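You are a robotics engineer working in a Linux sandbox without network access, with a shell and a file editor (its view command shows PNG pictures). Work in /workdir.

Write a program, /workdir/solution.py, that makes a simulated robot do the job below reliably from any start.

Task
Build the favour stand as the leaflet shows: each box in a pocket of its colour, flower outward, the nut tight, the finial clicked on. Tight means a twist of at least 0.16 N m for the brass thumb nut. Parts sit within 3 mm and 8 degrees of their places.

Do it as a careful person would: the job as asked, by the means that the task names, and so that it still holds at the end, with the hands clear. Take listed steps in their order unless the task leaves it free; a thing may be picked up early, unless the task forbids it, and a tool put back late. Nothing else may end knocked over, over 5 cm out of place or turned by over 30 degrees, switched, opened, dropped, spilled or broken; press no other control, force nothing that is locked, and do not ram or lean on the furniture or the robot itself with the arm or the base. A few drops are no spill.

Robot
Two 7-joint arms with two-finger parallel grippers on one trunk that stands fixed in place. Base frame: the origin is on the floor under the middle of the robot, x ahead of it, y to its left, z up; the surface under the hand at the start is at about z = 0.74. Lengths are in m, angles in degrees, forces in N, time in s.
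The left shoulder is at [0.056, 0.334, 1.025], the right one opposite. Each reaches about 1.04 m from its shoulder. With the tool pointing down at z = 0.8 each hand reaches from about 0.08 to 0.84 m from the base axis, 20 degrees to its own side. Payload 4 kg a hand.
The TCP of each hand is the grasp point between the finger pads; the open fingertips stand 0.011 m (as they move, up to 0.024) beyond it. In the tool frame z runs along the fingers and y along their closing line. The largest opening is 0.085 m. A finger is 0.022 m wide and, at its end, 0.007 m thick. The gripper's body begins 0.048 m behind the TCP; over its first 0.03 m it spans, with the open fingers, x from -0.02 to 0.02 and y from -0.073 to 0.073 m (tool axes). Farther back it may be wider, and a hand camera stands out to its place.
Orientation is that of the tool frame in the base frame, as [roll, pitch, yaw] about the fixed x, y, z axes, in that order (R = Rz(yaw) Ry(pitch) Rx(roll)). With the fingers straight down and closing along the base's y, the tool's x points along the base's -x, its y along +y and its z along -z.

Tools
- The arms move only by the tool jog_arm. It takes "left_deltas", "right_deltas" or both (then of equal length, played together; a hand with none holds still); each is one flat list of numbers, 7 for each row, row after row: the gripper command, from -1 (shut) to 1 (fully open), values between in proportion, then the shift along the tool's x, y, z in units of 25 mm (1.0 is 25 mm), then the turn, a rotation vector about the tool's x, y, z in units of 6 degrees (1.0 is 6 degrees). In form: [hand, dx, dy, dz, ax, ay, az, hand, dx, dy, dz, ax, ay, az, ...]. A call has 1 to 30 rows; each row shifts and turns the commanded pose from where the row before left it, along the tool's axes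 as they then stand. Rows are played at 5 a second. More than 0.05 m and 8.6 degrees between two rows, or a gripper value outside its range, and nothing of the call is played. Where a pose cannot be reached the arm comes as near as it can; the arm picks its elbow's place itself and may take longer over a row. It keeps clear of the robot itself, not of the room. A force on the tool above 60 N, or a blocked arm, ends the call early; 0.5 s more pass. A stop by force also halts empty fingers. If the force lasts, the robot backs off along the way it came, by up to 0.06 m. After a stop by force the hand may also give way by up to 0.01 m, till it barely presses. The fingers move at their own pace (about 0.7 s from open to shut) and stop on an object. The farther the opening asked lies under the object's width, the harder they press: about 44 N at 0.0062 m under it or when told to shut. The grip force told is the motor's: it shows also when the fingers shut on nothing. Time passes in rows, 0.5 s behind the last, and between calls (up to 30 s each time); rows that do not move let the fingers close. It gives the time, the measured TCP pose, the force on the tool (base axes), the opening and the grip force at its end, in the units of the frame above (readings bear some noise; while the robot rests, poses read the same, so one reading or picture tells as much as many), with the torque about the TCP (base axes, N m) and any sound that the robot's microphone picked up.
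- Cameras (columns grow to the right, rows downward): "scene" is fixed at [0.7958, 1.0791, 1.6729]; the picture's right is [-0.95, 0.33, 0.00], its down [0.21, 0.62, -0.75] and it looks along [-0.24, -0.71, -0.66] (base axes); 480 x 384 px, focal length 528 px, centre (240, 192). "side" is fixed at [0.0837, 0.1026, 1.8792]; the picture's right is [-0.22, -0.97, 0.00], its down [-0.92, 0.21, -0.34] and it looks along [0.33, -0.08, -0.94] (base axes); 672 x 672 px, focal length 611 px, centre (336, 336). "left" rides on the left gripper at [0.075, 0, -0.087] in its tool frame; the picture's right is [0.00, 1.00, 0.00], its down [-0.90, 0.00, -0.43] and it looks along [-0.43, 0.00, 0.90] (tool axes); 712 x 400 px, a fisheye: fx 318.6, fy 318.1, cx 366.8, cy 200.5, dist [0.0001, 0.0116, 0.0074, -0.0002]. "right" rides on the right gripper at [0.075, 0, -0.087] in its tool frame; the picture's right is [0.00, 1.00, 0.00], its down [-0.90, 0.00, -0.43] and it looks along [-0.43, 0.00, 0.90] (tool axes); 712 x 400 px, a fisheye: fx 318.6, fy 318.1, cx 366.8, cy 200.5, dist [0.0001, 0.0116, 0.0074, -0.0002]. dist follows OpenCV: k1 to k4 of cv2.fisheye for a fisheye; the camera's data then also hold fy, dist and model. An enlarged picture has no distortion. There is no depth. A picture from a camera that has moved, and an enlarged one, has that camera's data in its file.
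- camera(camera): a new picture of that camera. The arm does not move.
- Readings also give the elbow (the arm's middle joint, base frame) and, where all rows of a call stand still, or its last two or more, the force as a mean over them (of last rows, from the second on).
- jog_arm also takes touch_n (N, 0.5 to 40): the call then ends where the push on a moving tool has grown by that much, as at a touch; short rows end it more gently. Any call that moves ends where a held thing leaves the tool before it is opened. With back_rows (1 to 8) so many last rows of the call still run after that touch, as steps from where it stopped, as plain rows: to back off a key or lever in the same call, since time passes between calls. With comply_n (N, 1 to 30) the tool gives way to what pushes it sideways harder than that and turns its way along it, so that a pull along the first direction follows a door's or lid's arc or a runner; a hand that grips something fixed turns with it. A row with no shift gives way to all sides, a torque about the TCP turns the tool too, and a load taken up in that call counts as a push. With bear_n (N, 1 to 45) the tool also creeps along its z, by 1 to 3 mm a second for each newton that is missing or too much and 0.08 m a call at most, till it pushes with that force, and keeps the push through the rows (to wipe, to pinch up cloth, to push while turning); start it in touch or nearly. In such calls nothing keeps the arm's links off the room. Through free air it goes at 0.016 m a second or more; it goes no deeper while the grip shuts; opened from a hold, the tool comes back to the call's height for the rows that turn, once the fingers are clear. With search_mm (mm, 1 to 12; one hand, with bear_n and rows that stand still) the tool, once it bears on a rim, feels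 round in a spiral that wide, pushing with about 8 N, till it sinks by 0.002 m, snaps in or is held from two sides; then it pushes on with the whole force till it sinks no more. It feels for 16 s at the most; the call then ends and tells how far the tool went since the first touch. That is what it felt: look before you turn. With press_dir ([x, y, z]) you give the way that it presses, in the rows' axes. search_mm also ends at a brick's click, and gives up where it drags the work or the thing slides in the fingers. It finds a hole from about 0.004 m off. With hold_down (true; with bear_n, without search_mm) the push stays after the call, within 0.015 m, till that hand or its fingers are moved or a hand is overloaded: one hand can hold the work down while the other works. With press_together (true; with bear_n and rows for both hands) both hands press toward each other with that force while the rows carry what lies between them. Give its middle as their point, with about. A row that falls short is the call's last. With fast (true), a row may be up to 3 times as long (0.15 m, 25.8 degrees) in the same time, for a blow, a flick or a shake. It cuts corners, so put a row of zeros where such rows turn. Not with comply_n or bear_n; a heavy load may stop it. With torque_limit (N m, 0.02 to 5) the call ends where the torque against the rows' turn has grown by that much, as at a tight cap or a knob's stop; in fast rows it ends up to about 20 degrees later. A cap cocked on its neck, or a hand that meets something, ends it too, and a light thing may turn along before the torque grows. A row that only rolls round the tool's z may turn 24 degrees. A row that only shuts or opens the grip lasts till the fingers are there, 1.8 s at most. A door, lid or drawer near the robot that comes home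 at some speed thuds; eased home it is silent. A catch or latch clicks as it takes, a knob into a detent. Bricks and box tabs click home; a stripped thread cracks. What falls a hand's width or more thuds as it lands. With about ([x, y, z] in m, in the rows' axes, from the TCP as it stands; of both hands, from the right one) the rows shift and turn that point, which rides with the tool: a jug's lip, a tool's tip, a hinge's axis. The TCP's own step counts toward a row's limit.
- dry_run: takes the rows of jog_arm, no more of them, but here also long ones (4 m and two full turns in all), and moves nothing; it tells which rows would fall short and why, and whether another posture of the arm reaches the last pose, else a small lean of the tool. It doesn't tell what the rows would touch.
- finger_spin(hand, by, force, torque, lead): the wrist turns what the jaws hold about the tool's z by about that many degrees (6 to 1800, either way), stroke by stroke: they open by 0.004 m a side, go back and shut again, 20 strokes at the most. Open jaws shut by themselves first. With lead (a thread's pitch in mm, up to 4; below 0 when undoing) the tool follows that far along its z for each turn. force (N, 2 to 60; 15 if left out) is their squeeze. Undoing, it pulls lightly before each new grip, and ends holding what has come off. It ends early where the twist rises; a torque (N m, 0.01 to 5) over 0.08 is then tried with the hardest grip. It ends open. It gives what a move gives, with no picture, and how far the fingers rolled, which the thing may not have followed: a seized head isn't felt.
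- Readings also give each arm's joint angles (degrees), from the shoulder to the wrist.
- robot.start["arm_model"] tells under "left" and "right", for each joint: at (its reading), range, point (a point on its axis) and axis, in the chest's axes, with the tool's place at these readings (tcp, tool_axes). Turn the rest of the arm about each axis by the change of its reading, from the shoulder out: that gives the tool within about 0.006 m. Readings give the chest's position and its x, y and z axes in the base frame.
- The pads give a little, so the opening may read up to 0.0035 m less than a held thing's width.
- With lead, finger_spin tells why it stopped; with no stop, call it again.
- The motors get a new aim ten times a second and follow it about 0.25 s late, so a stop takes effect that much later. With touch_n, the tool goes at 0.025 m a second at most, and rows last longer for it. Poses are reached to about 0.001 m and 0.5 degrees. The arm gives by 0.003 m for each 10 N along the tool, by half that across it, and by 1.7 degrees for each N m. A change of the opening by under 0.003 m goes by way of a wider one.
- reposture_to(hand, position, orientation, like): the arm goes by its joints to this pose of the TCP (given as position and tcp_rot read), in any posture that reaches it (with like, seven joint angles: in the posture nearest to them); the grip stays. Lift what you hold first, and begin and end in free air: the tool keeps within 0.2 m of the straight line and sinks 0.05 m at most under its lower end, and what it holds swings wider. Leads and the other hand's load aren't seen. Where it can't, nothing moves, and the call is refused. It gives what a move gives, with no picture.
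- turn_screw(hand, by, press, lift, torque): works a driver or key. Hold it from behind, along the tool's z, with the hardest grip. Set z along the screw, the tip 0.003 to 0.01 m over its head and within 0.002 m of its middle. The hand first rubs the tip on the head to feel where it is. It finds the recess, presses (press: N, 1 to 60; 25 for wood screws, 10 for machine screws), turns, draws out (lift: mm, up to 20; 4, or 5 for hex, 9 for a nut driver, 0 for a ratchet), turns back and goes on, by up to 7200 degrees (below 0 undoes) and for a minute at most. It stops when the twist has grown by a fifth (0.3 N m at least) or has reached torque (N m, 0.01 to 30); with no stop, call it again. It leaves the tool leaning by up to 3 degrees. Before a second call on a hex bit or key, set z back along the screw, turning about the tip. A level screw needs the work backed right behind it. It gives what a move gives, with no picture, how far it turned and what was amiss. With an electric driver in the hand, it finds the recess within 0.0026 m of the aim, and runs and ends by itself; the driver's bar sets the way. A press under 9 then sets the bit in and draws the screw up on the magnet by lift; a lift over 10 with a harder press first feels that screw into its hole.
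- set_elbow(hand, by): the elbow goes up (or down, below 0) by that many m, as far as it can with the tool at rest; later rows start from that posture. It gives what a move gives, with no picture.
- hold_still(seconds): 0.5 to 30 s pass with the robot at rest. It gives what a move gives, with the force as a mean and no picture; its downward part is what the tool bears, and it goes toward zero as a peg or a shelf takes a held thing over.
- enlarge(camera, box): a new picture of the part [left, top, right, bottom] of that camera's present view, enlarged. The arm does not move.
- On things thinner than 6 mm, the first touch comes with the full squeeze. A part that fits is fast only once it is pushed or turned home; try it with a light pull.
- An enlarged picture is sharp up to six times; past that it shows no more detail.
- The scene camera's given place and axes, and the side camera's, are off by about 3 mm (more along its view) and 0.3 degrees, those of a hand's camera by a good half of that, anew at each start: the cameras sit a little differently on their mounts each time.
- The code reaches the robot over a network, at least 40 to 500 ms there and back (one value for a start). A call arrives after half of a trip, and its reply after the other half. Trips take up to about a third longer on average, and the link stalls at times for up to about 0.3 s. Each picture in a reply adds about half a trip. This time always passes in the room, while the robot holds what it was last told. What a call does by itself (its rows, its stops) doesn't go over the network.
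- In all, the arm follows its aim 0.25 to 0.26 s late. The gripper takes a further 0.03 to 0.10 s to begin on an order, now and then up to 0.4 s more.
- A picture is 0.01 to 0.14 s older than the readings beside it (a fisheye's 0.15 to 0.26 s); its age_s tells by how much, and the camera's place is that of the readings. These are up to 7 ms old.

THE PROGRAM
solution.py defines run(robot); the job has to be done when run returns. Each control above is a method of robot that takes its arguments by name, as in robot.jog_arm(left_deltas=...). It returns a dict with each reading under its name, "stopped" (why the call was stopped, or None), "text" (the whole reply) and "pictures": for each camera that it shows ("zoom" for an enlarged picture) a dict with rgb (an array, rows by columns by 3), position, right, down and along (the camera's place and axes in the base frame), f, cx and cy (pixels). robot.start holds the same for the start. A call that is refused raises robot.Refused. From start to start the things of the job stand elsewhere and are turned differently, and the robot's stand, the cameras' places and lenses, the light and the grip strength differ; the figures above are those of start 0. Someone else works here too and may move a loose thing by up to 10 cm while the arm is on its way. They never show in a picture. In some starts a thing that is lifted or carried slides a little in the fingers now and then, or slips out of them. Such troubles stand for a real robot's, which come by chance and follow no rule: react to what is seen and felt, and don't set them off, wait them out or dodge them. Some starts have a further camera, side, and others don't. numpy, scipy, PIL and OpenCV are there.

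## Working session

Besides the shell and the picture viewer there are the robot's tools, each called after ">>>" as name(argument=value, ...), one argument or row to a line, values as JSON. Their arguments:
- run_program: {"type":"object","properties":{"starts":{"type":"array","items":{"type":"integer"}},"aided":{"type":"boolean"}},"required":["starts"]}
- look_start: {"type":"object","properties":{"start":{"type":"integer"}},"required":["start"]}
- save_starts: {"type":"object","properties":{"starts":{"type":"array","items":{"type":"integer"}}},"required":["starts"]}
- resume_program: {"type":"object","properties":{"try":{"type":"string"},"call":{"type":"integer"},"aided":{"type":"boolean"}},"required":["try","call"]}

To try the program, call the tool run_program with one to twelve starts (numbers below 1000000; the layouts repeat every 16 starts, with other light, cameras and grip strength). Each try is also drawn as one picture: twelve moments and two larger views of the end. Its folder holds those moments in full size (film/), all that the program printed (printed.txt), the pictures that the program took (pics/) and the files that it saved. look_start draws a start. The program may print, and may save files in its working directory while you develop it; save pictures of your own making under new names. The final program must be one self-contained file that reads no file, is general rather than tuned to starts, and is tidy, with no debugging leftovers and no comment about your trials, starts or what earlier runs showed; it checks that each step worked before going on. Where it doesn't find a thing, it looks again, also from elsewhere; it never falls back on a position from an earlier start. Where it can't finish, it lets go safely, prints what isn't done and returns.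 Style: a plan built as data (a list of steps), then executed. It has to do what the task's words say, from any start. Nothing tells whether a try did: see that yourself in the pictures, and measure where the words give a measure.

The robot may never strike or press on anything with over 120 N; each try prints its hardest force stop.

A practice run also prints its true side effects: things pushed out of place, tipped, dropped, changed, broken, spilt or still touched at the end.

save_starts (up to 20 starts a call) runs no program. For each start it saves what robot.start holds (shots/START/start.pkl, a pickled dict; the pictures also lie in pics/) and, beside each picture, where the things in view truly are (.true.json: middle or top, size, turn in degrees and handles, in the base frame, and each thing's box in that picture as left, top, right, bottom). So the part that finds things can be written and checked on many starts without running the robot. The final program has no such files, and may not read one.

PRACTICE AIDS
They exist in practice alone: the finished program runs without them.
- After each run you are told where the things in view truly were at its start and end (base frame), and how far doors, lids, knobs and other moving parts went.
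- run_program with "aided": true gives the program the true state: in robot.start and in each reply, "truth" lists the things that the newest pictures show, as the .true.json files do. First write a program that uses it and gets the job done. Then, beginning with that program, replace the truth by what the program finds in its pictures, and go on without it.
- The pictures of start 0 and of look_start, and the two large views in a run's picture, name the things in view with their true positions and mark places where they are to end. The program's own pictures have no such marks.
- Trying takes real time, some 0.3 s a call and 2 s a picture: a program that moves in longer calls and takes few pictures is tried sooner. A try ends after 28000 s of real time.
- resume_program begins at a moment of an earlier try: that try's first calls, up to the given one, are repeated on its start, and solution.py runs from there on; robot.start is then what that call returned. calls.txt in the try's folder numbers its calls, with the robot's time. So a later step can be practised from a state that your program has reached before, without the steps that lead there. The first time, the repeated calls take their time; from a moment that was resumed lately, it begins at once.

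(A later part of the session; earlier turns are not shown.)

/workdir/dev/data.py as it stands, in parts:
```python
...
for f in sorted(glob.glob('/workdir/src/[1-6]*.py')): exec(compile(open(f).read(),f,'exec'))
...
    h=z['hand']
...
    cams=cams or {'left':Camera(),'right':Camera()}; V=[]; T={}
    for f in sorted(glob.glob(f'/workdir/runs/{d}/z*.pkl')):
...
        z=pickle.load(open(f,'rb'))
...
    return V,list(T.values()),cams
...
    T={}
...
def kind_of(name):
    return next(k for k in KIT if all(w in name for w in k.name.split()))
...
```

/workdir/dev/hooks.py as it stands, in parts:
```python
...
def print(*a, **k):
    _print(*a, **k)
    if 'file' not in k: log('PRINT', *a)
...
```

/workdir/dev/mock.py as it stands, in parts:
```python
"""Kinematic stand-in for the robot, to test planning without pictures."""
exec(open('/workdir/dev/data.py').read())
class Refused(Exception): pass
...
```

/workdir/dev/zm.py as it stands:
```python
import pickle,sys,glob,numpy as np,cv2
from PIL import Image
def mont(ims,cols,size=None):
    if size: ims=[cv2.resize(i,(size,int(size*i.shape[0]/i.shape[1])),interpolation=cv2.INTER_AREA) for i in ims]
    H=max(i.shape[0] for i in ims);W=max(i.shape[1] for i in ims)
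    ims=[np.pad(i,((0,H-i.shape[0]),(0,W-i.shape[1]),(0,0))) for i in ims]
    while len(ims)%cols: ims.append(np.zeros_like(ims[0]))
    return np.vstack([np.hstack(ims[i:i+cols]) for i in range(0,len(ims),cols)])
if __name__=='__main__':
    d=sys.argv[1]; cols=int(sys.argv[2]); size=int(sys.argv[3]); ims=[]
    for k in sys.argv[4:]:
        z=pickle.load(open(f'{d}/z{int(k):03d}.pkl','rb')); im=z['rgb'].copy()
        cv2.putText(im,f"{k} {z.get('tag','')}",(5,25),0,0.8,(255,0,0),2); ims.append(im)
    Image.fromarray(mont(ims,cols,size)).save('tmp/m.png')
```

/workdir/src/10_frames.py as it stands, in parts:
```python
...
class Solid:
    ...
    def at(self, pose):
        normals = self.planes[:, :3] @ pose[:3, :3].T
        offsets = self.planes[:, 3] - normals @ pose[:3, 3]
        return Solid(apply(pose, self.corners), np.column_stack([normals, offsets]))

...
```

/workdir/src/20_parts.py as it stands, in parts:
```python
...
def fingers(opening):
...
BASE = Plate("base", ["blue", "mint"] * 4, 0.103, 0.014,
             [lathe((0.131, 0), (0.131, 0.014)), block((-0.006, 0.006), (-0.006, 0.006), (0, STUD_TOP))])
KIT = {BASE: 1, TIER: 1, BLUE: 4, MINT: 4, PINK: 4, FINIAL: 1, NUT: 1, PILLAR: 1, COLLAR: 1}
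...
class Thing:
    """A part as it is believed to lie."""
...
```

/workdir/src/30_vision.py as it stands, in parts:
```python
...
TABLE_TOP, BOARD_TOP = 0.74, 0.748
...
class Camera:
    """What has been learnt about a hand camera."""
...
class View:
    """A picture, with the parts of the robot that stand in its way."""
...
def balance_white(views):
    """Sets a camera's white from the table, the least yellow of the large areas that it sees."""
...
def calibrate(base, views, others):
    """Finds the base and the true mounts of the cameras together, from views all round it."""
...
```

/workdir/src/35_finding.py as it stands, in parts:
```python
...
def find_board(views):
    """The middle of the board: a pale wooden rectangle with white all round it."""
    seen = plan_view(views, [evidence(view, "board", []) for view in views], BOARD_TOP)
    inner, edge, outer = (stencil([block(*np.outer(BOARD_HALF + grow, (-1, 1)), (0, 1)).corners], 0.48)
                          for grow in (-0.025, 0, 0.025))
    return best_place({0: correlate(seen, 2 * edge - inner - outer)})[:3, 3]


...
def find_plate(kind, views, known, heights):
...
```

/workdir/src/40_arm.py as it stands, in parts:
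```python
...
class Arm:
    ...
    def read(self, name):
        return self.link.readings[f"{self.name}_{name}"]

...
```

>>> run_program(
  starts=[1,3,4,5,6,7,8,9,10,11,12,13],
  aided=true,
)

```text
start 1: the program ran to its end; ended at 88 s after 34 calls; force stops 0; side effects: none; picture: runs/013_start1/film.png
truly, at the start (base frame, m): favour stand base middle [0.415, -0.06, 0.838], turned -90.0 degrees; upper tier middle [0.56, -0.313, 0.761], turned -91.0 degrees; long pillar middle [0.494, -0.587, 0.777], turned 124.0 degrees; short collar middle [0.217, -0.457, 0.764], turned 98.0 degrees; small blue favour box middle [0.628, 0.208, 0.763], turned -88.0 degrees; small mint favour box middle [0.414, 0.192, 0.771], turned -26.0 degrees; small blue favour box middle [0.224, 0.345, 0.769], turned 32.0 degrees; small mint favour box middle [0.412, 0.251, 0.771], turned 10.0 degrees; small blue favour box middle [0.562, 0.284, 0.77], turned 138.0 degrees; small mint favour box middle [0.272, 0.204, 0.771], turned -44.0 degrees; small blue favour box middle [0.359, 0.319, 0.771], turned -159.0 degrees; small mint favour box middle [0.218, 0.087, 0.767], turned 87.0 degrees; small pink favour box middle [0.395, 0.419, 0.763], turned 49.0 degrees; small pink favour box middle [0.224, -0.358, 0.769], turned -7.0 degrees; small pink favour box middle [0.219, -0.122, 0.768], turned 121.0 degrees; small pink favour box middle [0.324, -0.282, 0.771], turned 30.0 degrees
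truly, at the end (base frame, m): favour stand base middle [0.415, -0.06, 0.838], turned -90.0 degrees; upper tier middle [0.56, -0.313, 0.761], turned -91.0 degrees; long pillar middle [0.494, -0.587, 0.777], turned 124.0 degrees; short collar middle [0.217, -0.457, 0.764], turned 98.0 degrees; small blue favour box middle [0.628, 0.208, 0.763], turned -88.0 degrees; small mint favour box middle [0.414, 0.192, 0.771], turned -26.0 degrees; small blue favour box middle [0.224, 0.345, 0.769], turned 32.0 degrees; small mint favour box middle [0.412, 0.251, 0.771], turned 10.0 degrees; small blue favour box middle [0.562, 0.284, 0.77], turned 138.0 degrees; small mint favour box middle [0.272, 0.204, 0.771], turned -44.0 degrees; small blue favour box middle [0.359, 0.319, 0.771], turned -159.0 degrees; small mint favour box middle [0.218, 0.087, 0.767], turned 87.0 degrees; small pink favour box middle [0.395, 0.419, 0.763], turned 49.0 degrees; small pink favour box middle [0.224, -0.358, 0.769], turned -7.0 degrees; small pink favour box middle [0.219, -0.122, 0.768], turned 121.0 degrees; small pink favour box middle [0.324, -0.282, 0.771], turned 30.0 degrees
The favour stand is built.

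start 3: the program ran to its end; ended at 85 s after 33 calls; force stops 0; side effects: none; picture: runs/013_start3/film.png
truly, at the start (base frame, m): favour stand base middle [0.515, -0.06, 0.838], turned -90.0 degrees; upper tier middle [0.56, -0.33, 0.761], turned -90.0 degrees; long pillar middle [0.46, -0.491, 0.785], turned 75.0 degrees; short collar middle [0.728, -0.221, 0.76], turned 37.0 degrees; small blue favour box middle [0.654, 0.283, 0.771], turned 110.0 degrees; small mint favour box middle [0.362, 0.162, 0.771], turned 163.0 degrees; small blue favour box middle [0.515, 0.269, 0.771], turned -154.0 degrees; small mint favour box middle [0.408, 0.24, 0.771], turned -172.0 degrees; small blue favour box middle [0.307, 0.069, 0.763], turned 90.0 degrees; small mint favour box middle [0.638, 0.217, 0.771], turned -20.0 degrees; small blue favour box middle [0.583, 0.288, 0.771], turned 159.0 degrees; small mint favour box middle [0.35, 0.312, 0.771], turned -32.0 degrees; small pink favour box middle [0.347, 0.397, 0.767], turned -180.0 degrees; small pink favour box middle [0.342, -0.18, 0.771], turned -154.0 degrees; small pink favour box middle [0.51, -0.58, 0.763], turned 133.0 degrees; small pink favour box middle [0.438, -0.398, 0.771], turned -97.0 degrees
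truly, at the end (base frame, m): favour stand base middle [0.515, -0.06, 0.838], turned -90.0 degrees; upper tier middle [0.56, -0.33, 0.761], turned -90.0 degrees; long pillar middle [0.46, -0.491, 0.785], turned 75.0 degrees; short collar middle [0.728, -0.221, 0.76], turned 37.0 degrees; small blue favour box middle [0.654, 0.283, 0.771], turned 110.0 degrees; small mint favour box middle [0.362, 0.162, 0.771], turned 163.0 degrees; small blue favour box middle [0.515, 0.269, 0.771], turned -154.0 degrees; small mint favour box middle [0.408, 0.24, 0.771], turned -172.0 degrees; small blue favour box middle [0.307, 0.069, 0.763], turned 90.0 degrees; small mint favour box middle [0.638, 0.217, 0.771], turned -20.0 degrees; small blue favour box middle [0.583, 0.288, 0.771], turned 159.0 degrees; small mint favour box middle [0.35, 0.312, 0.771], turned -32.0 degrees; small pink favour box middle [0.347, 0.397, 0.767], turned -180.0 degrees; small pink favour box middle [0.342, -0.18, 0.771], turned -154.0 degrees; small pink favour box middle [0.51, -0.58, 0.763], turned 133.0 degrees; small pink favour box middle [0.438, -0.398, 0.771], turned -97.0 degrees
The favour stand is built.

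start 4: the program ran to its end; ended at 94 s after 34 calls; force stops 0; side effects: none; picture: runs/013_start4/film.png
truly, at the start (base frame, m): favour stand base middle [0.415, -0.06, 0.838], turned -90.0 degrees; upper tier middle [0.541, -0.306, 0.761], turned 179.0 degrees; long pillar middle [0.582, -0.552, 0.777], turned 155.0 degrees; short collar middle [0.309, -0.267, 0.768], turned 11.0 degrees; small blue favour box middle [0.236, 0.28, 0.771], turned 173.0 degrees; small mint favour box middle [0.541, 0.33, 0.771], turned 37.0 degrees; small blue favour box middle [0.611, 0.04, 0.763], turned 35.0 degrees; small mint favour box middle [0.347, 0.342, 0.771], turned 79.0 degrees; small blue favour box middle [0.544, 0.178, 0.771], turned 84.0 degrees; small mint favour box middle [0.282, 0.396, 0.768], turned 113.0 degrees; small blue favour box middle [0.463, 0.32, 0.771], turned -6.0 degrees; small mint favour box middle [0.236, 0.082, 0.771], turned 39.0 degrees; small pink favour box middle [0.263, 0.169, 0.771], turned -127.0 degrees; small pink favour box middle [0.395, -0.357, 0.771], turned -127.0 degrees; small pink favour box middle [0.223, -0.031, 0.768], turned -76.0 degrees; small pink favour box middle [0.432, -0.587, 0.763], turned 179.0 degrees
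truly, at the end (base frame, m): favour stand base middle [0.415, -0.06, 0.838], turned -90.0 degrees; upper tier middle [0.541, -0.306, 0.761], turned 179.0 degrees; long pillar middle [0.582, -0.552, 0.777], turned 155.0 degrees; short collar middle [0.309, -0.267, 0.768], turned 11.0 degrees; small blue favour box middle [0.236, 0.28, 0.771], turned 173.0 degrees; small mint favour box middle [0.541, 0.33, 0.771], turned 37.0 degrees; small blue favour box middle [0.611, 0.04, 0.763], turned 35.0 degrees; small mint favour box middle [0.347, 0.342, 0.771], turned 79.0 degrees; small blue favour box middle [0.544, 0.178, 0.771], turned 84.0 degrees; small mint favour box middle [0.282, 0.396, 0.768], turned 113.0 degrees; small blue favour box middle [0.463, 0.32, 0.771], turned -6.0 degrees; small mint favour box middle [0.236, 0.082, 0.771], turned 39.0 degrees; small pink favour box middle [0.263, 0.169, 0.771], turned -127.0 degrees; small pink favour box middle [0.395, -0.357, 0.771], turned -127.0 degrees; small pink favour box middle [0.223, -0.031, 0.768], turned -76.0 degrees; small pink favour box middle [0.432, -0.587, 0.763], turned 179.0 degrees
The favour stand is built.

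start 5: the program ran to its end; ended at 84 s after 33 calls; force stops 0; side effects: none; picture: runs/013_start5/film.png
truly, at the start (base frame, m): favour stand base middle [0.65, 0.043, 0.838], turned 15.0 degrees; upper tier middle [0.61, -0.23, 0.761], turned -90.0 degrees; long pillar middle [0.743, -0.313, 0.777], turned -104.0 degrees; short collar middle [0.615, -0.376, 0.768], turned -2.0 degrees; small blue favour box middle [0.68, 0.487, 0.77], turned 42.0 degrees; small mint favour box middle [0.622, 0.273, 0.771], turned -113.0 degrees; small blue favour box middle [0.763, 0.276, 0.763], turned 170.0 degrees; small mint favour box middle [0.371, 0.184, 0.767], turned -89.0 degrees; small blue favour box middle [0.522, 0.495, 0.768], turned 105.0 degrees; small mint favour box middle [0.367, 0.425, 0.767], turned 95.0 degrees; small blue favour box middle [0.611, 0.395, 0.771], turned -113.0 degrees; small mint favour box middle [0.7, 0.373, 0.771], turned -117.0 degrees; small pink favour box middle [0.392, -0.01, 0.771], turned -84.0 degrees; small pink favour box middle [0.497, -0.361, 0.771], turned 64.0 degrees; small pink favour box middle [0.436, -0.145, 0.771], turned 19.0 degrees; small pink favour box middle [0.362, -0.229, 0.767], turned -99.0 degrees
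truly, at the end (base frame, m): favour stand base middle [0.65, 0.043, 0.838], turned 15.0 degrees; upper tier middle [0.61, -0.23, 0.761], turned -90.0 degrees; long pillar middle [0.743, -0.313, 0.777], turned -104.0 degrees; short collar middle [0.615, -0.376, 0.768], turned -2.0 degrees; small blue favour box middle [0.68, 0.487, 0.77], turned 42.0 degrees; small mint favour box middle [0.622, 0.273, 0.771], turned -113.0 degrees; small blue favour box middle [0.763, 0.276, 0.763], turned 170.0 degrees; small mint favour box middle [0.371, 0.184, 0.767], turned -89.0 degrees; small blue favour box middle [0.522, 0.495, 0.768], turned 105.0 degrees; small mint favour box middle [0.367, 0.425, 0.767], turned 95.0 degrees; small blue favour box middle [0.611, 0.395, 0.771], turned -113.0 degrees; small mint favour box middle [0.7, 0.373, 0.771], turned -117.0 degrees; small pink favour box middle [0.392, -0.01, 0.771], turned -84.0 degrees; small pink favour box middle [0.497, -0.361, 0.771], turned 64.0 degrees; small pink favour box middle [0.436, -0.145, 0.771], turned 19.0 degrees; small pink favour box middle [0.362, -0.229, 0.767], turned -99.0 degrees
The favour stand is built.

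start 6: the program ran to its end; ended at 99 s after 33 calls; force stops 0; side effects: none; picture: runs/013_start6/film.png
truly, at the start (base frame, m): favour stand base middle [0.615, 0.04, 0.838], turned -90.0 degrees; upper tier middle [0.691, -0.232, 0.761], turned 70.0 degrees; long pillar middle [0.625, -0.447, 0.756], turned -6.0 degrees; short collar middle [0.512, -0.128, 0.768], turned -167.0 degrees; small blue favour box middle [0.83, 0.231, 0.763], turned -172.0 degrees; small mint favour box middle [0.461, 0.269, 0.771], turned -30.0 degrees; small blue favour box middle [0.446, 0.502, 0.767], turned -75.0 degrees; small mint favour box middle [0.54, 0.451, 0.771], turned -93.0 degrees; small blue favour box middle [0.6, 0.46, 0.771], turned 142.0 degrees; small mint favour box middle [0.765, 0.445, 0.769], turned 168.0 degrees; small blue favour box middle [0.676, 0.358, 0.771], turned -162.0 degrees; small mint favour box middle [0.754, 0.328, 0.771], turned 121.0 degrees; small pink favour box middle [0.423, 0.381, 0.769], turned -129.0 degrees; small pink favour box middle [0.415, -0.291, 0.768], turned -163.0 degrees; small pink favour box middle [0.535, -0.265, 0.771], turned -7.0 degrees; small pink favour box middle [0.414, -0.224, 0.767], turned -84.0 degrees
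truly, at the end (base frame, m): favour stand base middle [0.615, 0.04, 0.838], turned -90.0 degrees; upper tier middle [0.691, -0.232, 0.761], turned 70.0 degrees; long pillar middle [0.625, -0.447, 0.756], turned -6.0 degrees; short collar middle [0.512, -0.128, 0.768], turned -167.0 degrees; small blue favour box middle [0.83, 0.231, 0.763], turned -172.0 degrees; small mint favour box middle [0.461, 0.269, 0.771], turned -30.0 degrees; small blue favour box middle [0.446, 0.502, 0.767], turned -75.0 degrees; small mint favour box middle [0.54, 0.451, 0.771], turned -93.0 degrees; small blue favour box middle [0.6, 0.46, 0.771], turned 142.0 degrees; small mint favour box middle [0.765, 0.445, 0.769], turned 168.0 degrees; small blue favour box middle [0.676, 0.358, 0.771], turned -162.0 degrees; small mint favour box middle [0.754, 0.328, 0.771], turned 121.0 degrees; small pink favour box middle [0.423, 0.381, 0.769], turned -129.0 degrees; small pink favour box middle [0.415, -0.291, 0.768], turned -163.0 degrees; small pink favour box middle [0.535, -0.265, 0.771], turned -7.0 degrees; small pink favour box middle [0.414, -0.224, 0.767], turned -84.0 degrees
The favour stand is built.

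start 7: the program ran to its end; ended at 94 s after 33 calls; force stops 0; side effects: none; picture: runs/013_start7/film.png
truly, at the start (base frame, m): favour stand base middle [0.465, -0.06, 0.838], turned -90.0 degrees; upper tier middle [0.51, -0.33, 0.761], turned -90.0 degrees; long pillar middle [0.382, -0.258, 0.785], turned 123.0 degrees; short collar middle [0.633, -0.513, 0.755], turned -120.0 degrees; small blue favour box middle [0.486, 0.429, 0.763], turned 100.0 degrees; small mint favour box middle [0.683, -0.117, 0.763], turned -171.0 degrees; small blue favour box middle [0.456, 0.326, 0.771], turned 86.0 degrees; small mint favour box middle [0.347, 0.428, 0.763], turned 143.0 degrees; small blue favour box middle [0.621, 0.135, 0.768], turned -31.0 degrees; small mint favour box middle [0.546, 0.353, 0.771], turned 55.0 degrees; small blue favour box middle [0.292, -0.089, 0.771], turned 122.0 degrees; small mint favour box middle [0.363, 0.158, 0.771], turned -42.0 degrees; small pink favour box middle [0.557, 0.235, 0.771], turned -44.0 degrees; small pink favour box middle [0.382, -0.583, 0.763], turned 110.0 degrees; small pink favour box middle [0.267, -0.202, 0.768], turned 53.0 degrees; small pink favour box middle [0.394, -0.41, 0.771], turned 94.0 degrees
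truly, at the end (base frame, m): favour stand base middle [0.465, -0.06, 0.838], turned -90.0 degrees; upper tier middle [0.51, -0.33, 0.761], turned -90.0 degrees; long pillar middle [0.382, -0.258, 0.785], turned 123.0 degrees; short collar middle [0.633, -0.513, 0.755], turned -120.0 degrees; small blue favour box middle [0.486, 0.429, 0.763], turned 100.0 degrees; small mint favour box middle [0.683, -0.117, 0.763], turned -171.0 degrees; small blue favour box middle [0.456, 0.326, 0.771], turned 86.0 degrees; small mint favour box middle [0.347, 0.428, 0.763], turned 143.0 degrees; small blue favour box middle [0.621, 0.135, 0.768], turned -31.0 degrees; small mint favour box middle [0.546, 0.353, 0.771], turned 55.0 degrees; small blue favour box middle [0.292, -0.089, 0.771], turned 122.0 degrees; small mint favour box middle [0.363, 0.158, 0.771], turned -42.0 degrees; small pink favour box middle [0.557, 0.235, 0.771], turned -44.0 degrees; small pink favour box middle [0.382, -0.583, 0.763], turned 110.0 degrees; small pink favour box middle [0.267, -0.202, 0.768], turned 53.0 degrees; small pink favour box middle [0.394, -0.41, 0.771], turned 94.0 degrees
The favour stand is built.

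start 8: the program ran to its end; ended at 87 s after 33 calls; force stops 0; side effects: none; picture: runs/013_start8/film.png
truly, at the start (base frame, m): favour stand base middle [0.657, -0.096, 0.838], turned 85.0 degrees; upper tier middle [0.593, -0.369, 0.761], turned -90.0 degrees; long pillar middle [0.383, -0.609, 0.777], turned 42.0 degrees; short collar middle [0.434, -0.488, 0.768], turned 20.0 degrees; small blue favour box middle [0.651, 0.103, 0.771], turned -144.0 degrees; small mint favour box middle [0.597, 0.212, 0.771], turned -177.0 degrees; small blue favour box middle [0.713, 0.255, 0.77], turned -118.0 degrees; small mint favour box middle [0.39, 0.003, 0.771], turned 145.0 degrees; small blue favour box middle [0.569, 0.32, 0.771], turned -70.0 degrees; small mint favour box middle [0.585, 0.396, 0.763], turned -105.0 degrees; small blue favour box middle [0.492, 0.149, 0.771], turned -39.0 degrees; small mint favour box middle [0.403, 0.2, 0.771], turned -21.0 degrees; small pink favour box middle [0.376, -0.08, 0.769], turned 105.0 degrees; small pink favour box middle [0.801, -0.468, 0.763], turned -110.0 degrees; small pink favour box middle [0.64, -0.541, 0.771], turned -100.0 degrees; small pink favour box middle [0.486, -0.573, 0.767], turned -147.0 degrees
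truly, at the end (base frame, m): favour stand base middle [0.657, -0.096, 0.838], turned 85.0 degrees; upper tier middle [0.593, -0.369, 0.761], turned -90.0 degrees; long pillar middle [0.383, -0.609, 0.777], turned 42.0 degrees; short collar middle [0.434, -0.488, 0.768], turned 20.0 degrees; small blue favour box middle [0.651, 0.103, 0.771], turned -144.0 degrees; small mint favour box middle [0.597, 0.212, 0.771], turned -177.0 degrees; small blue favour box middle [0.713, 0.255, 0.77], turned -118.0 degrees; small mint favour box middle [0.39, 0.003, 0.771], turned 145.0 degrees; small blue favour box middle [0.569, 0.32, 0.771], turned -70.0 degrees; small mint favour box middle [0.585, 0.396, 0.763], turned -105.0 degrees; small blue favour box middle [0.492, 0.149, 0.771], turned -39.0 degrees; small mint favour box middle [0.403, 0.2, 0.771], turned -21.0 degrees; small pink favour box middle [0.376, -0.08, 0.769], turned 105.0 degrees; small pink favour box middle [0.801, -0.468, 0.763], turned -110.0 degrees; small pink favour box middle [0.64, -0.541, 0.771], turned -100.0 degrees; small pink favour box middle [0.486, -0.573, 0.767], turned -147.0 degrees
The favour stand is built.

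start 9: the program ran to its end; ended at 215 s after 64 calls; force stops 0; side effects: none; picture: runs/013_start9/film.png
truly, at the start (base frame, m): favour stand base middle [0.415, -0.01, 0.838], turned -90.0 degrees; upper tier middle [0.536, -0.271, 0.761], turned -30.0 degrees; long pillar middle [0.547, -0.491, 0.777], turned -77.0 degrees; short collar middle [0.212, -0.395, 0.76], turned 120.0 degrees; small blue favour box middle [0.553, 0.397, 0.771], turned 55.0 degrees; small mint favour box middle [0.622, 0.082, 0.763], turned 157.0 degrees; small blue favour box middle [0.497, 0.251, 0.771], turned 38.0 degrees; small mint favour box middle [0.41, 0.451, 0.768], turned -54.0 degrees; small blue favour box middle [0.652, 0.155, 0.763], turned 137.0 degrees; small mint favour box middle [0.239, 0.454, 0.767], turned -62.0 degrees; small blue favour box middle [0.603, 0.001, 0.763], turned 92.0 degrees; small mint favour box middle [0.222, 0.216, 0.769], turned 131.0 degrees; small pink favour box middle [0.475, 0.185, 0.771], turned -80.0 degrees; small pink favour box middle [0.215, -0.149, 0.768], turned 38.0 degrees; small pink favour box middle [0.343, -0.182, 0.771], turned -178.0 degrees; small pink favour box middle [0.206, -0.227, 0.763], turned -90.0 degrees
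truly, at the end (base frame, m): favour stand base middle [0.415, -0.01, 0.838], turned -90.0 degrees; upper tier middle [0.536, -0.271, 0.761], turned -30.0 degrees; long pillar middle [0.547, -0.491, 0.777], turned -77.0 degrees; short collar middle [0.212, -0.395, 0.76], turned 120.0 degrees; small blue favour box middle [0.553, 0.397, 0.771], turned 55.0 degrees; small mint favour box middle [0.622, 0.082, 0.763], turned 157.0 degrees; small blue favour box middle [0.497, 0.251, 0.771], turned 38.0 degrees; small mint favour box middle [0.41, 0.451, 0.768], turned -54.0 degrees; small blue favour box middle [0.652, 0.155, 0.763], turned 137.0 degrees; small mint favour box middle [0.239, 0.454, 0.767], turned -62.0 degrees; small blue favour box middle [0.603, 0.001, 0.763], turned 92.0 degrees; small mint favour box middle [0.222, 0.216, 0.769], turned 131.0 degrees; small pink favour box middle [0.475, 0.185, 0.771], turned -80.0 degrees; small pink favour box middle [0.215, -0.149, 0.768], turned 38.0 degrees; small pink favour box middle [0.343, -0.182, 0.771], turned -178.0 degrees; small pink favour box middle [0.206, -0.227, 0.763], turned -90.0 degrees
The favour stand is built.

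start 10: the program ran to its end; ended at 152 s after 49 calls; force stops 0; side effects: none; picture: runs/013_start10/film.png
truly, at the start (base frame, m): favour stand base middle [0.465, -0.11, 0.838], turned -90.0 degrees; upper tier middle [0.585, -0.38, 0.761], turned 145.0 degrees; long pillar middle [0.529, -0.598, 0.756], turned -174.0 degrees; short collar middle [0.302, -0.564, 0.764], turned 180.0 degrees; small blue favour box middle [0.516, 0.291, 0.771], turned 80.0 degrees; small mint favour box middle [0.319, 0.278, 0.771], turned -121.0 degrees; small blue favour box middle [0.617, 0.126, 0.768], turned 92.0 degrees; small mint favour box middle [0.276, -0.112, 0.769], turned -27.0 degrees; small blue favour box middle [0.416, 0.347, 0.768], turned -52.0 degrees; small mint favour box middle [0.588, 0.313, 0.771], turned 18.0 degrees; small blue favour box middle [0.448, 0.152, 0.771], turned 41.0 degrees; small mint favour box middle [0.262, 0.159, 0.767], turned -66.0 degrees; small pink favour box middle [0.274, 0.083, 0.769], turned -111.0 degrees; small pink favour box middle [0.359, -0.316, 0.771], turned -71.0 degrees; small pink favour box middle [0.586, -0.613, 0.763], turned -169.0 degrees; small pink favour box middle [0.267, -0.386, 0.768], turned -61.0 degrees
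truly, at the end (base frame, m): favour stand base middle [0.465, -0.11, 0.838], turned -90.0 degrees; upper tier middle [0.585, -0.38, 0.761], turned 145.0 degrees; long pillar middle [0.529, -0.598, 0.756], turned -174.0 degrees; short collar middle [0.302, -0.564, 0.764], turned 180.0 degrees; small blue favour box middle [0.516, 0.291, 0.771], turned 80.0 degrees; small mint favour box middle [0.319, 0.278, 0.771], turned -121.0 degrees; small blue favour box middle [0.617, 0.126, 0.768], turned 92.0 degrees; small mint favour box middle [0.276, -0.112, 0.769], turned -27.0 degrees; small blue favour box middle [0.416, 0.347, 0.768], turned -52.0 degrees; small mint favour box middle [0.588, 0.313, 0.771], turned 18.0 degrees; small blue favour box middle [0.448, 0.152, 0.771], turned 41.0 degrees; small mint favour box middle [0.262, 0.159, 0.767], turned -66.0 degrees; small pink favour box middle [0.274, 0.083, 0.769], turned -111.0 degrees; small pink favour box middle [0.359, -0.316, 0.771], turned -71.0 degrees; small pink favour box middle [0.586, -0.613, 0.763], turned -169.0 degrees; small pink favour box middle [0.267, -0.386, 0.768], turned -61.0 degrees
The favour stand is built.

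start 11: the program ran to its end; ended at 211 s after 65 calls; force stops 0; side effects: none; picture: runs/013_start11/film.png
truly, at the start (base frame, m): favour stand base middle [0.587, -0.158, 0.838], turned -10.0 degrees; upper tier middle [0.56, -0.43, 0.761], turned -90.0 degrees; long pillar middle [0.73, -0.557, 0.777], turned -64.0 degrees; short collar middle [0.305, -0.517, 0.76], turned 38.0 degrees; small blue favour box middle [0.65, 0.174, 0.771], turned 111.0 degrees; small mint favour box middle [0.635, 0.295, 0.768], turned 148.0 degrees; small blue favour box middle [0.342, -0.079, 0.771], turned 113.0 degrees; small mint favour box middle [0.38, 0.123, 0.771], turned -148.0 degrees; small blue favour box middle [0.376, 0.301, 0.768], turned -138.0 degrees; small mint favour box middle [0.339, 0.191, 0.771], turned -63.0 degrees; small blue favour box middle [0.52, 0.065, 0.771], turned 175.0 degrees; small mint favour box middle [0.454, 0.347, 0.763], turned -40.0 degrees; small pink favour box middle [0.525, 0.138, 0.771], turned 5.0 degrees; small pink favour box middle [0.733, -0.346, 0.763], turned 175.0 degrees; small pink favour box middle [0.525, -0.619, 0.768], turned -105.0 degrees; small pink favour box middle [0.38, -0.399, 0.771], turned 27.0 degrees
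truly, at the end (base frame, m): favour stand base middle [0.587, -0.158, 0.838], turned -10.0 degrees; upper tier middle [0.56, -0.43, 0.761], turned -90.0 degrees; long pillar middle [0.73, -0.557, 0.777], turned -64.0 degrees; short collar middle [0.305, -0.517, 0.76], turned 38.0 degrees; small blue favour box middle [0.65, 0.174, 0.771], turned 111.0 degrees; small mint favour box middle [0.635, 0.295, 0.768], turned 148.0 degrees; small blue favour box middle [0.342, -0.079, 0.771], turned 113.0 degrees; small mint favour box middle [0.38, 0.123, 0.771], turned -148.0 degrees; small blue favour box middle [0.376, 0.301, 0.768], turned -138.0 degrees; small mint favour box middle [0.339, 0.191, 0.771], turned -63.0 degrees; small blue favour box middle [0.52, 0.065, 0.771], turned 175.0 degrees; small mint favour box middle [0.454, 0.347, 0.763], turned -40.0 degrees; small pink favour box middle [0.525, 0.138, 0.771], turned 5.0 degrees; small pink favour box middle [0.733, -0.346, 0.763], turned 175.0 degrees; small pink favour box middle [0.525, -0.619, 0.768], turned -105.0 degrees; small pink favour box middle [0.38, -0.399, 0.771], turned 27.0 degrees
The favour stand is built.

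start 12: the program ran to its end; ended at 86 s after 34 calls; force stops 0; side effects: none; picture: runs/013_start12/film.png
truly, at the start (base frame, m): favour stand base middle [0.415, -0.06, 0.838], turned -90.0 degrees; upper tier middle [0.46, -0.33, 0.761], turned -90.0 degrees; long pillar middle [0.666, -0.394, 0.777], turned -176.0 degrees; short collar middle [0.402, -0.598, 0.76], turned -49.0 degrees; small blue favour box middle [0.4, 0.257, 0.771], turned -37.0 degrees; small mint favour box middle [0.594, -0.016, 0.763], turned 24.0 degrees; small blue favour box middle [0.283, 0.45, 0.763], turned -80.0 degrees; small mint favour box middle [0.458, 0.388, 0.77], turned -43.0 degrees; small blue favour box middle [0.24, 0.048, 0.771], turned 57.0 degrees; small mint favour box middle [0.64, 0.077, 0.763], turned 124.0 degrees; small blue favour box middle [0.254, 0.337, 0.771], turned 92.0 degrees; small mint favour box middle [0.544, 0.285, 0.771], turned -100.0 degrees; small pink favour box middle [0.217, 0.244, 0.768], turned 45.0 degrees; small pink favour box middle [0.306, -0.383, 0.771], turned -163.0 degrees; small pink favour box middle [0.211, -0.496, 0.767], turned 173.0 degrees; small pink favour box middle [0.519, -0.515, 0.768], turned 144.0 degrees
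truly, at the end (base frame, m): favour stand base middle [0.415, -0.06, 0.838], turned -90.0 degrees; upper tier middle [0.46, -0.33, 0.761], turned -90.0 degrees; long pillar middle [0.666, -0.394, 0.777], turned -176.0 degrees; short collar middle [0.402, -0.598, 0.76], turned -49.0 degrees; small blue favour box middle [0.4, 0.257, 0.771], turned -37.0 degrees; small mint favour box middle [0.594, -0.016, 0.763], turned 24.0 degrees; small blue favour box middle [0.283, 0.45, 0.763], turned -80.0 degrees; small mint favour box middle [0.458, 0.388, 0.77], turned -43.0 degrees; small blue favour box middle [0.24, 0.048, 0.771], turned 57.0 degrees; small mint favour box middle [0.64, 0.077, 0.763], turned 124.0 degrees; small blue favour box middle [0.254, 0.337, 0.771], turned 92.0 degrees; small mint favour box middle [0.544, 0.285, 0.771], turned -100.0 degrees; small pink favour box middle [0.217, 0.244, 0.768], turned 45.0 degrees; small pink favour box middle [0.306, -0.383, 0.771], turned -163.0 degrees; small pink favour box middle [0.211, -0.496, 0.767], turned 173.0 degrees; small pink favour box middle [0.519, -0.515, 0.768], turned 144.0 degrees
The favour stand is built.

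start 13: the program ran to its end; ended at 87 s after 33 calls; force stops 0; side effects: none; picture: runs/013_start13/film.png
truly, at the start (base frame, m): favour stand base middle [0.515, 0.09, 0.838], turned -90.0 degrees; upper tier middle [0.622, -0.174, 0.761], turned -116.0 degrees; long pillar middle [0.514, -0.4, 0.755], turned 1.0 degrees; short collar middle [0.474, -0.228, 0.768], turned 53.0 degrees; small blue favour box middle [0.484, 0.407, 0.771], turned -63.0 degrees; small mint favour box middle [0.766, 0.41, 0.763], turned -142.0 degrees; small blue favour box middle [0.719, 0.251, 0.763], turned 71.0 degrees; small mint favour box middle [0.336, 0.41, 0.771], turned 92.0 degrees; small blue favour box middle [0.543, 0.478, 0.771], turned 0.0 degrees; small mint favour box middle [0.496, 0.324, 0.771], turned 107.0 degrees; small blue favour box middle [0.581, 0.384, 0.771], turned 97.0 degrees; small mint favour box middle [0.413, 0.261, 0.771], turned -170.0 degrees; small pink favour box middle [0.605, 0.279, 0.771], turned 126.0 degrees; small pink favour box middle [0.32, -0.297, 0.768], turned 108.0 degrees; small pink favour box middle [0.321, -0.161, 0.768], turned 165.0 degrees; small pink favour box middle [0.387, -0.32, 0.771], turned -96.0 degrees
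truly, at the end (base frame, m): favour stand base middle [0.515, 0.09, 0.838], turned -90.0 degrees; upper tier middle [0.622, -0.174, 0.761], turned -116.0 degrees; long pillar middle [0.514, -0.4, 0.755], turned 1.0 degrees; short collar middle [0.474, -0.228, 0.768], turned 53.0 degrees; small blue favour box middle [0.484, 0.407, 0.771], turned -63.0 degrees; small mint favour box middle [0.766, 0.41, 0.763], turned -142.0 degrees; small blue favour box middle [0.719, 0.251, 0.763], turned 71.0 degrees; small mint favour box middle [0.336, 0.41, 0.771], turned 92.0 degrees; small blue favour box middle [0.543, 0.478, 0.771], turned 0.0 degrees; small mint favour box middle [0.496, 0.324, 0.771], turned 107.0 degrees; small blue favour box middle [0.581, 0.384, 0.771], turned 97.0 degrees; small mint favour box middle [0.413, 0.261, 0.771], turned -170.0 degrees; small pink favour box middle [0.605, 0.279, 0.771], turned 126.0 degrees; small pink favour box middle [0.32, -0.297, 0.768], turned 108.0 degrees; small pink favour box middle [0.321, -0.161, 0.768], turned 165.0 degrees; small pink favour box middle [0.387, -0.32, 0.771], turned -96.0 degrees
The favour stand is built.
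```

```bash
cd /workdir; ls runs; python - <<'E'
import re
s=open('dev/data.py').read()
a=s.index('def load('); b=s.index('def kind_of')
s=s[:a]+'''KINDS={k.name:k for k in KIT}
def zload(d,i): return pickle.load(open(f'/workdir/runs/{d}/z{i:03d}.pkl','rb'))
def mkview(z,cams=None,i=0):
    h=z['hand']
    if cams is None:
        c=Camera(); c.mount=z['state']['arms'][h]['mount']; c.white=z['state']['arms'][h]['white']
    else: c=cams[h]
    v=View(z,c,[s.at(z['tcp']) for s in fingers(z['width'])]); v.tag=z['tag']; v.hand=h; v.id=i; return v
def state_things(z): return [Thing(KINDS[n],p,b) for n,p,b in z['state']['things']]
def load(d,cams=None,ids=None):
    cams=cams or {'left':Camera(),'right':Camera()}; V=[]; T={}
    for f in sorted(glob.glob(f'/workdir/runs/{d}/z*.pkl')):
        i=int(f[-7:-4])
        if ids is not None and i not in ids: continue
        z=pickle.load(open(f,'rb'))
        V.append(mkview(z,cams,i))
        for t in z.get('truth') or []: T[(t['name'],tuple(np.round(t['centre'],2)))]=t
    return V,list(T.values()),cams
def truth(layout):
    T={}
    for f in glob.glob(f'/workdir/shots/{layout}/pics/*.true.json')+glob.glob(f'/workdir/shots/{layout+16}/pics/*.true.json'):
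        j=json.load(open(f))
        for t in (j if isinstance(j,list) else j['things']):
            if not any(o['name']==t['name'] and norm(np.subtract(o['centre'],t['centre']))<0.01 for o in T.values()): T[len(T)]=t
    return list(T.values())
def survey_dir(n): return sorted(glob.glob(f'/workdir/runs/01[234]_start{n}'))[-1].split('/')[-1]
def prepared(n):
    """views of the first sweep, calibrated, with base and board"""
    V,T,cams=load(survey_dir(n),ids=range(18)); wide=[v for v in V if 'circle' not in v.tag][:12]; close=[v for v in V if 'circle' in v.tag]
    for h in cams: balance_white([v for v in wide if v.hand==h])
    board=find_board(wide); base=find_plate(BASE,wide,[],[BOARD_TOP]); base.built=True
    calibrate(base,wide+close,[])
    return wide,close,board,base,truth(n)
'''+s[b:]
open('dev/data.py','w').write(s)
E
for d in runs/01[23]*; do echo $d $(grep -h FOUND $d/log.txt | cut -d' ' -f3,5 | tr '\n' ';') $(grep -h END $d/log.txt | grep -oE "(nut|finial|long pillar|short collar)\[[^]]*\]t[0-9.]*" | sed 's/long //;s/short //'); done; head -c 600 shots/0/pics/000_scene.true.json
```

```text
002_start0
003_start0
004_start0
005_start0
007_start0
008_start0
009_start0
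010_start1
010_start11
010_start6
010_start9
012_start0
012_start2
013_start1
013_start10
013_start11
013_start12
013_start13
013_start3
013_start4
013_start5
013_start6
013_start7
013_start8
013_start9
runs/012_start0 16 16.0;16 26.2;16 32.4; nut[0.5472, -0.4302, 0.7545]t0.0 finial[0.4623, -0.525, 0.7554]t0.0 collar[0.3546, -0.3605, 0.7679]t0.0
runs/012_start2 17 17.5; nut[0.2564, -0.329, 0.7502]t55.3 finial[0.2994, -0.2576, 0.7635]t0.0 pillar[0.337, -0.328, 0.7855]t0.0 collar[0.434, -0.3791, 0.768]t0.0
runs/013_start1 17 20.9; nut[0.5162, -0.4778, 0.7542]t0.0 finial[0.2381, -0.3004, 0.7633]t0.0 pillar[0.4936, -0.5883, 0.7768]t2.8 collar[0.2155, -0.4578, 0.7614]t13.7
runs/013_start10 15 15.0;17 24.3; nut[0.2917, -0.3043, 0.756]t47.0 finial[0.4846, 0.0532, 0.7639]t0.0 pillar[0.5279, -0.5982, 0.7547]t85.9 collar[0.3015, -0.5646, 0.7601]t16.8
runs/013_start11 8 51.2;10 65.9;7 72.2; nut[0.3902, -0.2644, 0.7546]t0.0 finial[0.3454, -0.204, 0.7633]t0.0 collar[0.3024, -0.5177, 0.7599]t0.0
runs/013_start12 17 14.5; nut[0.4683, -0.4494, 0.7553]t47.1 finial[0.2792, -0.3062, 0.7633]t0.0 pillar[0.6658, -0.3948, 0.7755]t3.1 collar[0.4031, -0.5973, 0.7599]t0.0
runs/013_start13 17 14.5; nut[0.7235, -0.3364, 0.7471]t127.3 finial[0.4205, -0.2653, 0.7632]t0.0 pillar[0.5137, -0.3995, 0.7541]t86.3 collar[0.4734, -0.227, 0.7674]t0.0
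runs/013_start3 17 18.2; nut[0.4101, -0.2433, 0.7565]t4.3 finial[0.3059, -0.0845, 0.7555]t0.0 pillar[0.46, -0.4897, 0.7854]t0.0 collar[0.7285, -0.221, 0.76]t0.0
runs/013_start4 17 14.7; nut[0.5049, -0.4405, 0.7542]t0.0 finial[0.6115, -0.0608, 0.7551]t0.0 pillar[0.5812, -0.5524, 0.7775]t0.0 collar[0.3085, -0.2661, 0.7676]t0.0
runs/013_start5 17 23.1; nut[0.4679, -0.4946, 0.7485]t52.0 finial[0.3855, -0.0643, 0.7633]t0.0 pillar[0.7424, -0.3137, 0.7775]t0.0 collar[0.6148, -0.3754, 0.7678]t0.0
runs/013_start6 17 14.6; nut[0.4939, -0.4302, 0.749]t55.8 finial[0.5523, -0.396, 0.7635]t0.0 pillar[0.6248, -0.4469, 0.7555]t86.2 collar[0.5111, -0.1273, 0.7677]t0.0
runs/013_start7 17 19.1; nut[0.5066, -0.4625, 0.7557]t48.2 finial[0.3258, -0.3992, 0.7633]t0.0 pillar[0.3815, -0.2569, 0.7852]t0.0 collar[0.6336, -0.5122, 0.7545]t79.4
runs/013_start8 17 14.0; nut[0.348, -0.2902, 0.7489]t133.7 finial[0.3883, -0.1377, 0.7633]t0.0 pillar[0.3819, -0.6086, 0.7767]t2.6 collar[0.4338, -0.4871, 0.7679]t0.0
runs/013_start9 16 17.8;16 18.2;16 22.7; nut[0.3816, -0.2838, 0.7547]t0.0 finial[0.2237, 0.0624, 0.7553]t0.0 collar[0.2117, -0.3944, 0.76]t0.0
{"time_s": 0.0, "things": [{"name": "favour stand base", "centre": [0.602, -0.021, 0.838], "size": [0.262, 0.262, 0.181], "yaw": 88.0, "tilt": 0, "foot_top_z": [0.748, 0.929], "box": [125, 124, 222, 213]}, {"name": "upper tier", "centre": [0.56, -0.28, 0.761], "size": [0.168, 0.168, 0.026], "yaw": -90.0, "tilt": 0, "foot_top_z": [0.748, 0.774], "box": [140, 109, 195, 142]}, {"name": "long pillar", "centre": [0.766, -0.37, 0.777], "size": [0.032, 0.032, 0.075], "yaw": -177.0, "tilt": 0, "foot_top_z": [0.74, 0.815], "box": [87, 102, 102, 128]}, {"name": "short collar", "centre": [0.354, -0.361, 
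```

>>> run_program(
  starts=[14,15],
  aided=true,
)

```text
start 14: the program ran to its end; ended at 89 s after 33 calls; force stops 0; side effects: none; picture: runs/014_start14/film.png
truly, at the start (base frame, m): favour stand base middle [0.465, -0.11, 0.838], turned -90.0 degrees; upper tier middle [0.614, -0.42, 0.76], turned 13.0 degrees; long pillar middle [0.376, -0.468, 0.785], turned 117.0 degrees; short collar middle [0.692, -0.19, 0.76], turned -78.0 degrees; small blue favour box middle [0.647, -0.082, 0.763], turned -75.0 degrees; small mint favour box middle [0.433, 0.114, 0.771], turned -162.0 degrees; small blue favour box middle [0.547, 0.343, 0.769], turned 174.0 degrees; small mint favour box middle [0.694, 0.24, 0.763], turned 158.0 degrees; small blue favour box middle [0.328, 0.07, 0.771], turned 5.0 degrees; small mint favour box middle [0.273, 0.322, 0.769], turned -173.0 degrees; small blue favour box middle [0.628, 0.316, 0.767], turned 8.0 degrees; small mint favour box middle [0.573, 0.101, 0.771], turned -95.0 degrees; small pink favour box middle [0.717, 0.001, 0.763], turned -169.0 degrees; small pink favour box middle [0.455, -0.574, 0.767], turned -12.0 degrees; small pink favour box middle [0.26, -0.301, 0.763], turned -89.0 degrees; small pink favour box middle [0.566, -0.575, 0.767], turned 28.0 degrees
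truly, at the end (base frame, m): favour stand base middle [0.465, -0.11, 0.838], turned -90.0 degrees; upper tier middle [0.614, -0.42, 0.76], turned 13.0 degrees; long pillar middle [0.376, -0.468, 0.785], turned 117.0 degrees; short collar middle [0.692, -0.19, 0.76], turned -78.0 degrees; small blue favour box middle [0.647, -0.082, 0.763], turned -75.0 degrees; small mint favour box middle [0.433, 0.114, 0.771], turned -162.0 degrees; small blue favour box middle [0.547, 0.343, 0.769], turned 174.0 degrees; small mint favour box middle [0.694, 0.24, 0.763], turned 158.0 degrees; small blue favour box middle [0.328, 0.07, 0.771], turned 5.0 degrees; small mint favour box middle [0.273, 0.322, 0.769], turned -173.0 degrees; small blue favour box middle [0.628, 0.316, 0.767], turned 8.0 degrees; small mint favour box middle [0.573, 0.101, 0.771], turned -95.0 degrees; small pink favour box middle [0.717, 0.001, 0.763], turned -169.0 degrees; small pink favour box middle [0.455, -0.574, 0.767], turned -12.0 degrees; small pink favour box middle [0.26, -0.301, 0.763], turned -89.0 degrees; small pink favour box middle [0.566, -0.575, 0.767], turned 28.0 degrees
The favour stand is built.

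start 15: the program ran to its end; ended at 90 s after 34 calls; force stops 0; side effects: none; picture: runs/014_start15/film.png
truly, at the start (base frame, m): favour stand base middle [0.415, 0.04, 0.838], turned -90.0 degrees; upper tier middle [0.432, -0.203, 0.761], turned 87.0 degrees; long pillar middle [0.609, -0.342, 0.756], turned 87.0 degrees; short collar middle [0.338, -0.448, 0.76], turned -169.0 degrees; small blue favour box middle [0.282, 0.257, 0.771], turned 55.0 degrees; small mint favour box middle [0.413, 0.425, 0.771], turned 48.0 degrees; small blue favour box middle [0.48, 0.239, 0.771], turned -161.0 degrees; small mint favour box middle [0.503, 0.498, 0.767], turned -169.0 degrees; small blue favour box middle [0.58, 0.339, 0.767], turned 128.0 degrees; small mint favour box middle [0.528, 0.441, 0.771], turned -177.0 degrees; small blue favour box middle [0.636, 0.204, 0.763], turned 65.0 degrees; small mint favour box middle [0.412, 0.535, 0.763], turned 139.0 degrees; small pink favour box middle [0.304, 0.407, 0.771], turned 133.0 degrees; small pink favour box middle [0.623, -0.149, 0.763], turned 152.0 degrees; small pink favour box middle [0.249, -0.251, 0.771], turned -7.0 degrees; small pink favour box middle [0.317, -0.376, 0.771], turned 83.0 degrees
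truly, at the end (base frame, m): favour stand base middle [0.415, 0.04, 0.838], turned -90.0 degrees; upper tier middle [0.432, -0.203, 0.761], turned 87.0 degrees; long pillar middle [0.609, -0.342, 0.756], turned 87.0 degrees; short collar middle [0.338, -0.448, 0.76], turned -169.0 degrees; small blue favour box middle [0.282, 0.257, 0.771], turned 55.0 degrees; small mint favour box middle [0.413, 0.425, 0.771], turned 48.0 degrees; small blue favour box middle [0.48, 0.239, 0.771], turned -161.0 degrees; small mint favour box middle [0.503, 0.498, 0.767], turned -169.0 degrees; small blue favour box middle [0.58, 0.339, 0.767], turned 128.0 degrees; small mint favour box middle [0.528, 0.441, 0.771], turned -177.0 degrees; small blue favour box middle [0.636, 0.204, 0.763], turned 65.0 degrees; small mint favour box middle [0.412, 0.535, 0.763], turned 139.0 degrees; small pink favour box middle [0.304, 0.407, 0.771], turned 133.0 degrees; small pink favour box middle [0.623, -0.149, 0.763], turned 152.0 degrees; small pink favour box middle [0.249, -0.251, 0.771], turned -7.0 degrees; small pink favour box middle [0.317, -0.376, 0.771], turned 83.0 degrees
The favour stand is built.
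```

```bash
cd /workdir; cat > tmp/w.py <<'E'
from data import *
for n in range(16):
    V,T,cams=load(survey_dir(n),ids=range(18)); wide=[v for v in V if 'circle' not in v.tag][:12]
    z=zload(survey_dir(n),12)
    s=''
    for h in cams:
        balance_white([v for v in wide if v.hand==h][:2]); w0=cams[h].white.copy()
        balance_white([v for v in wide if v.hand==h]); s+=f' {h} {w0.round(2)} {cams[h].white.round(2)} mean {np.mean([v.picture["rgb"].mean() for v in wide if v.hand==h]):.0f}'
    print(n,z['state']['board'].round(3),s)
E
PYTHONPATH=dev python tmp/w.py; python dev/zm.py runs/013_start11 3 600 2 4 5 6 3 8 9 10 12
```

```text
Traceback (most recent call last):
  File "/workdir/tmp/w.py", line 1, in <module>
    from data import *
  File "/workdir/dev/data.py", line 2, in <module>
    from vz import *
  File "/workdir/dev/vz.py", line 1, in <module>
    import pickle,numpy as np,cv2
ModuleNotFoundError: No module named 'cv2'
```

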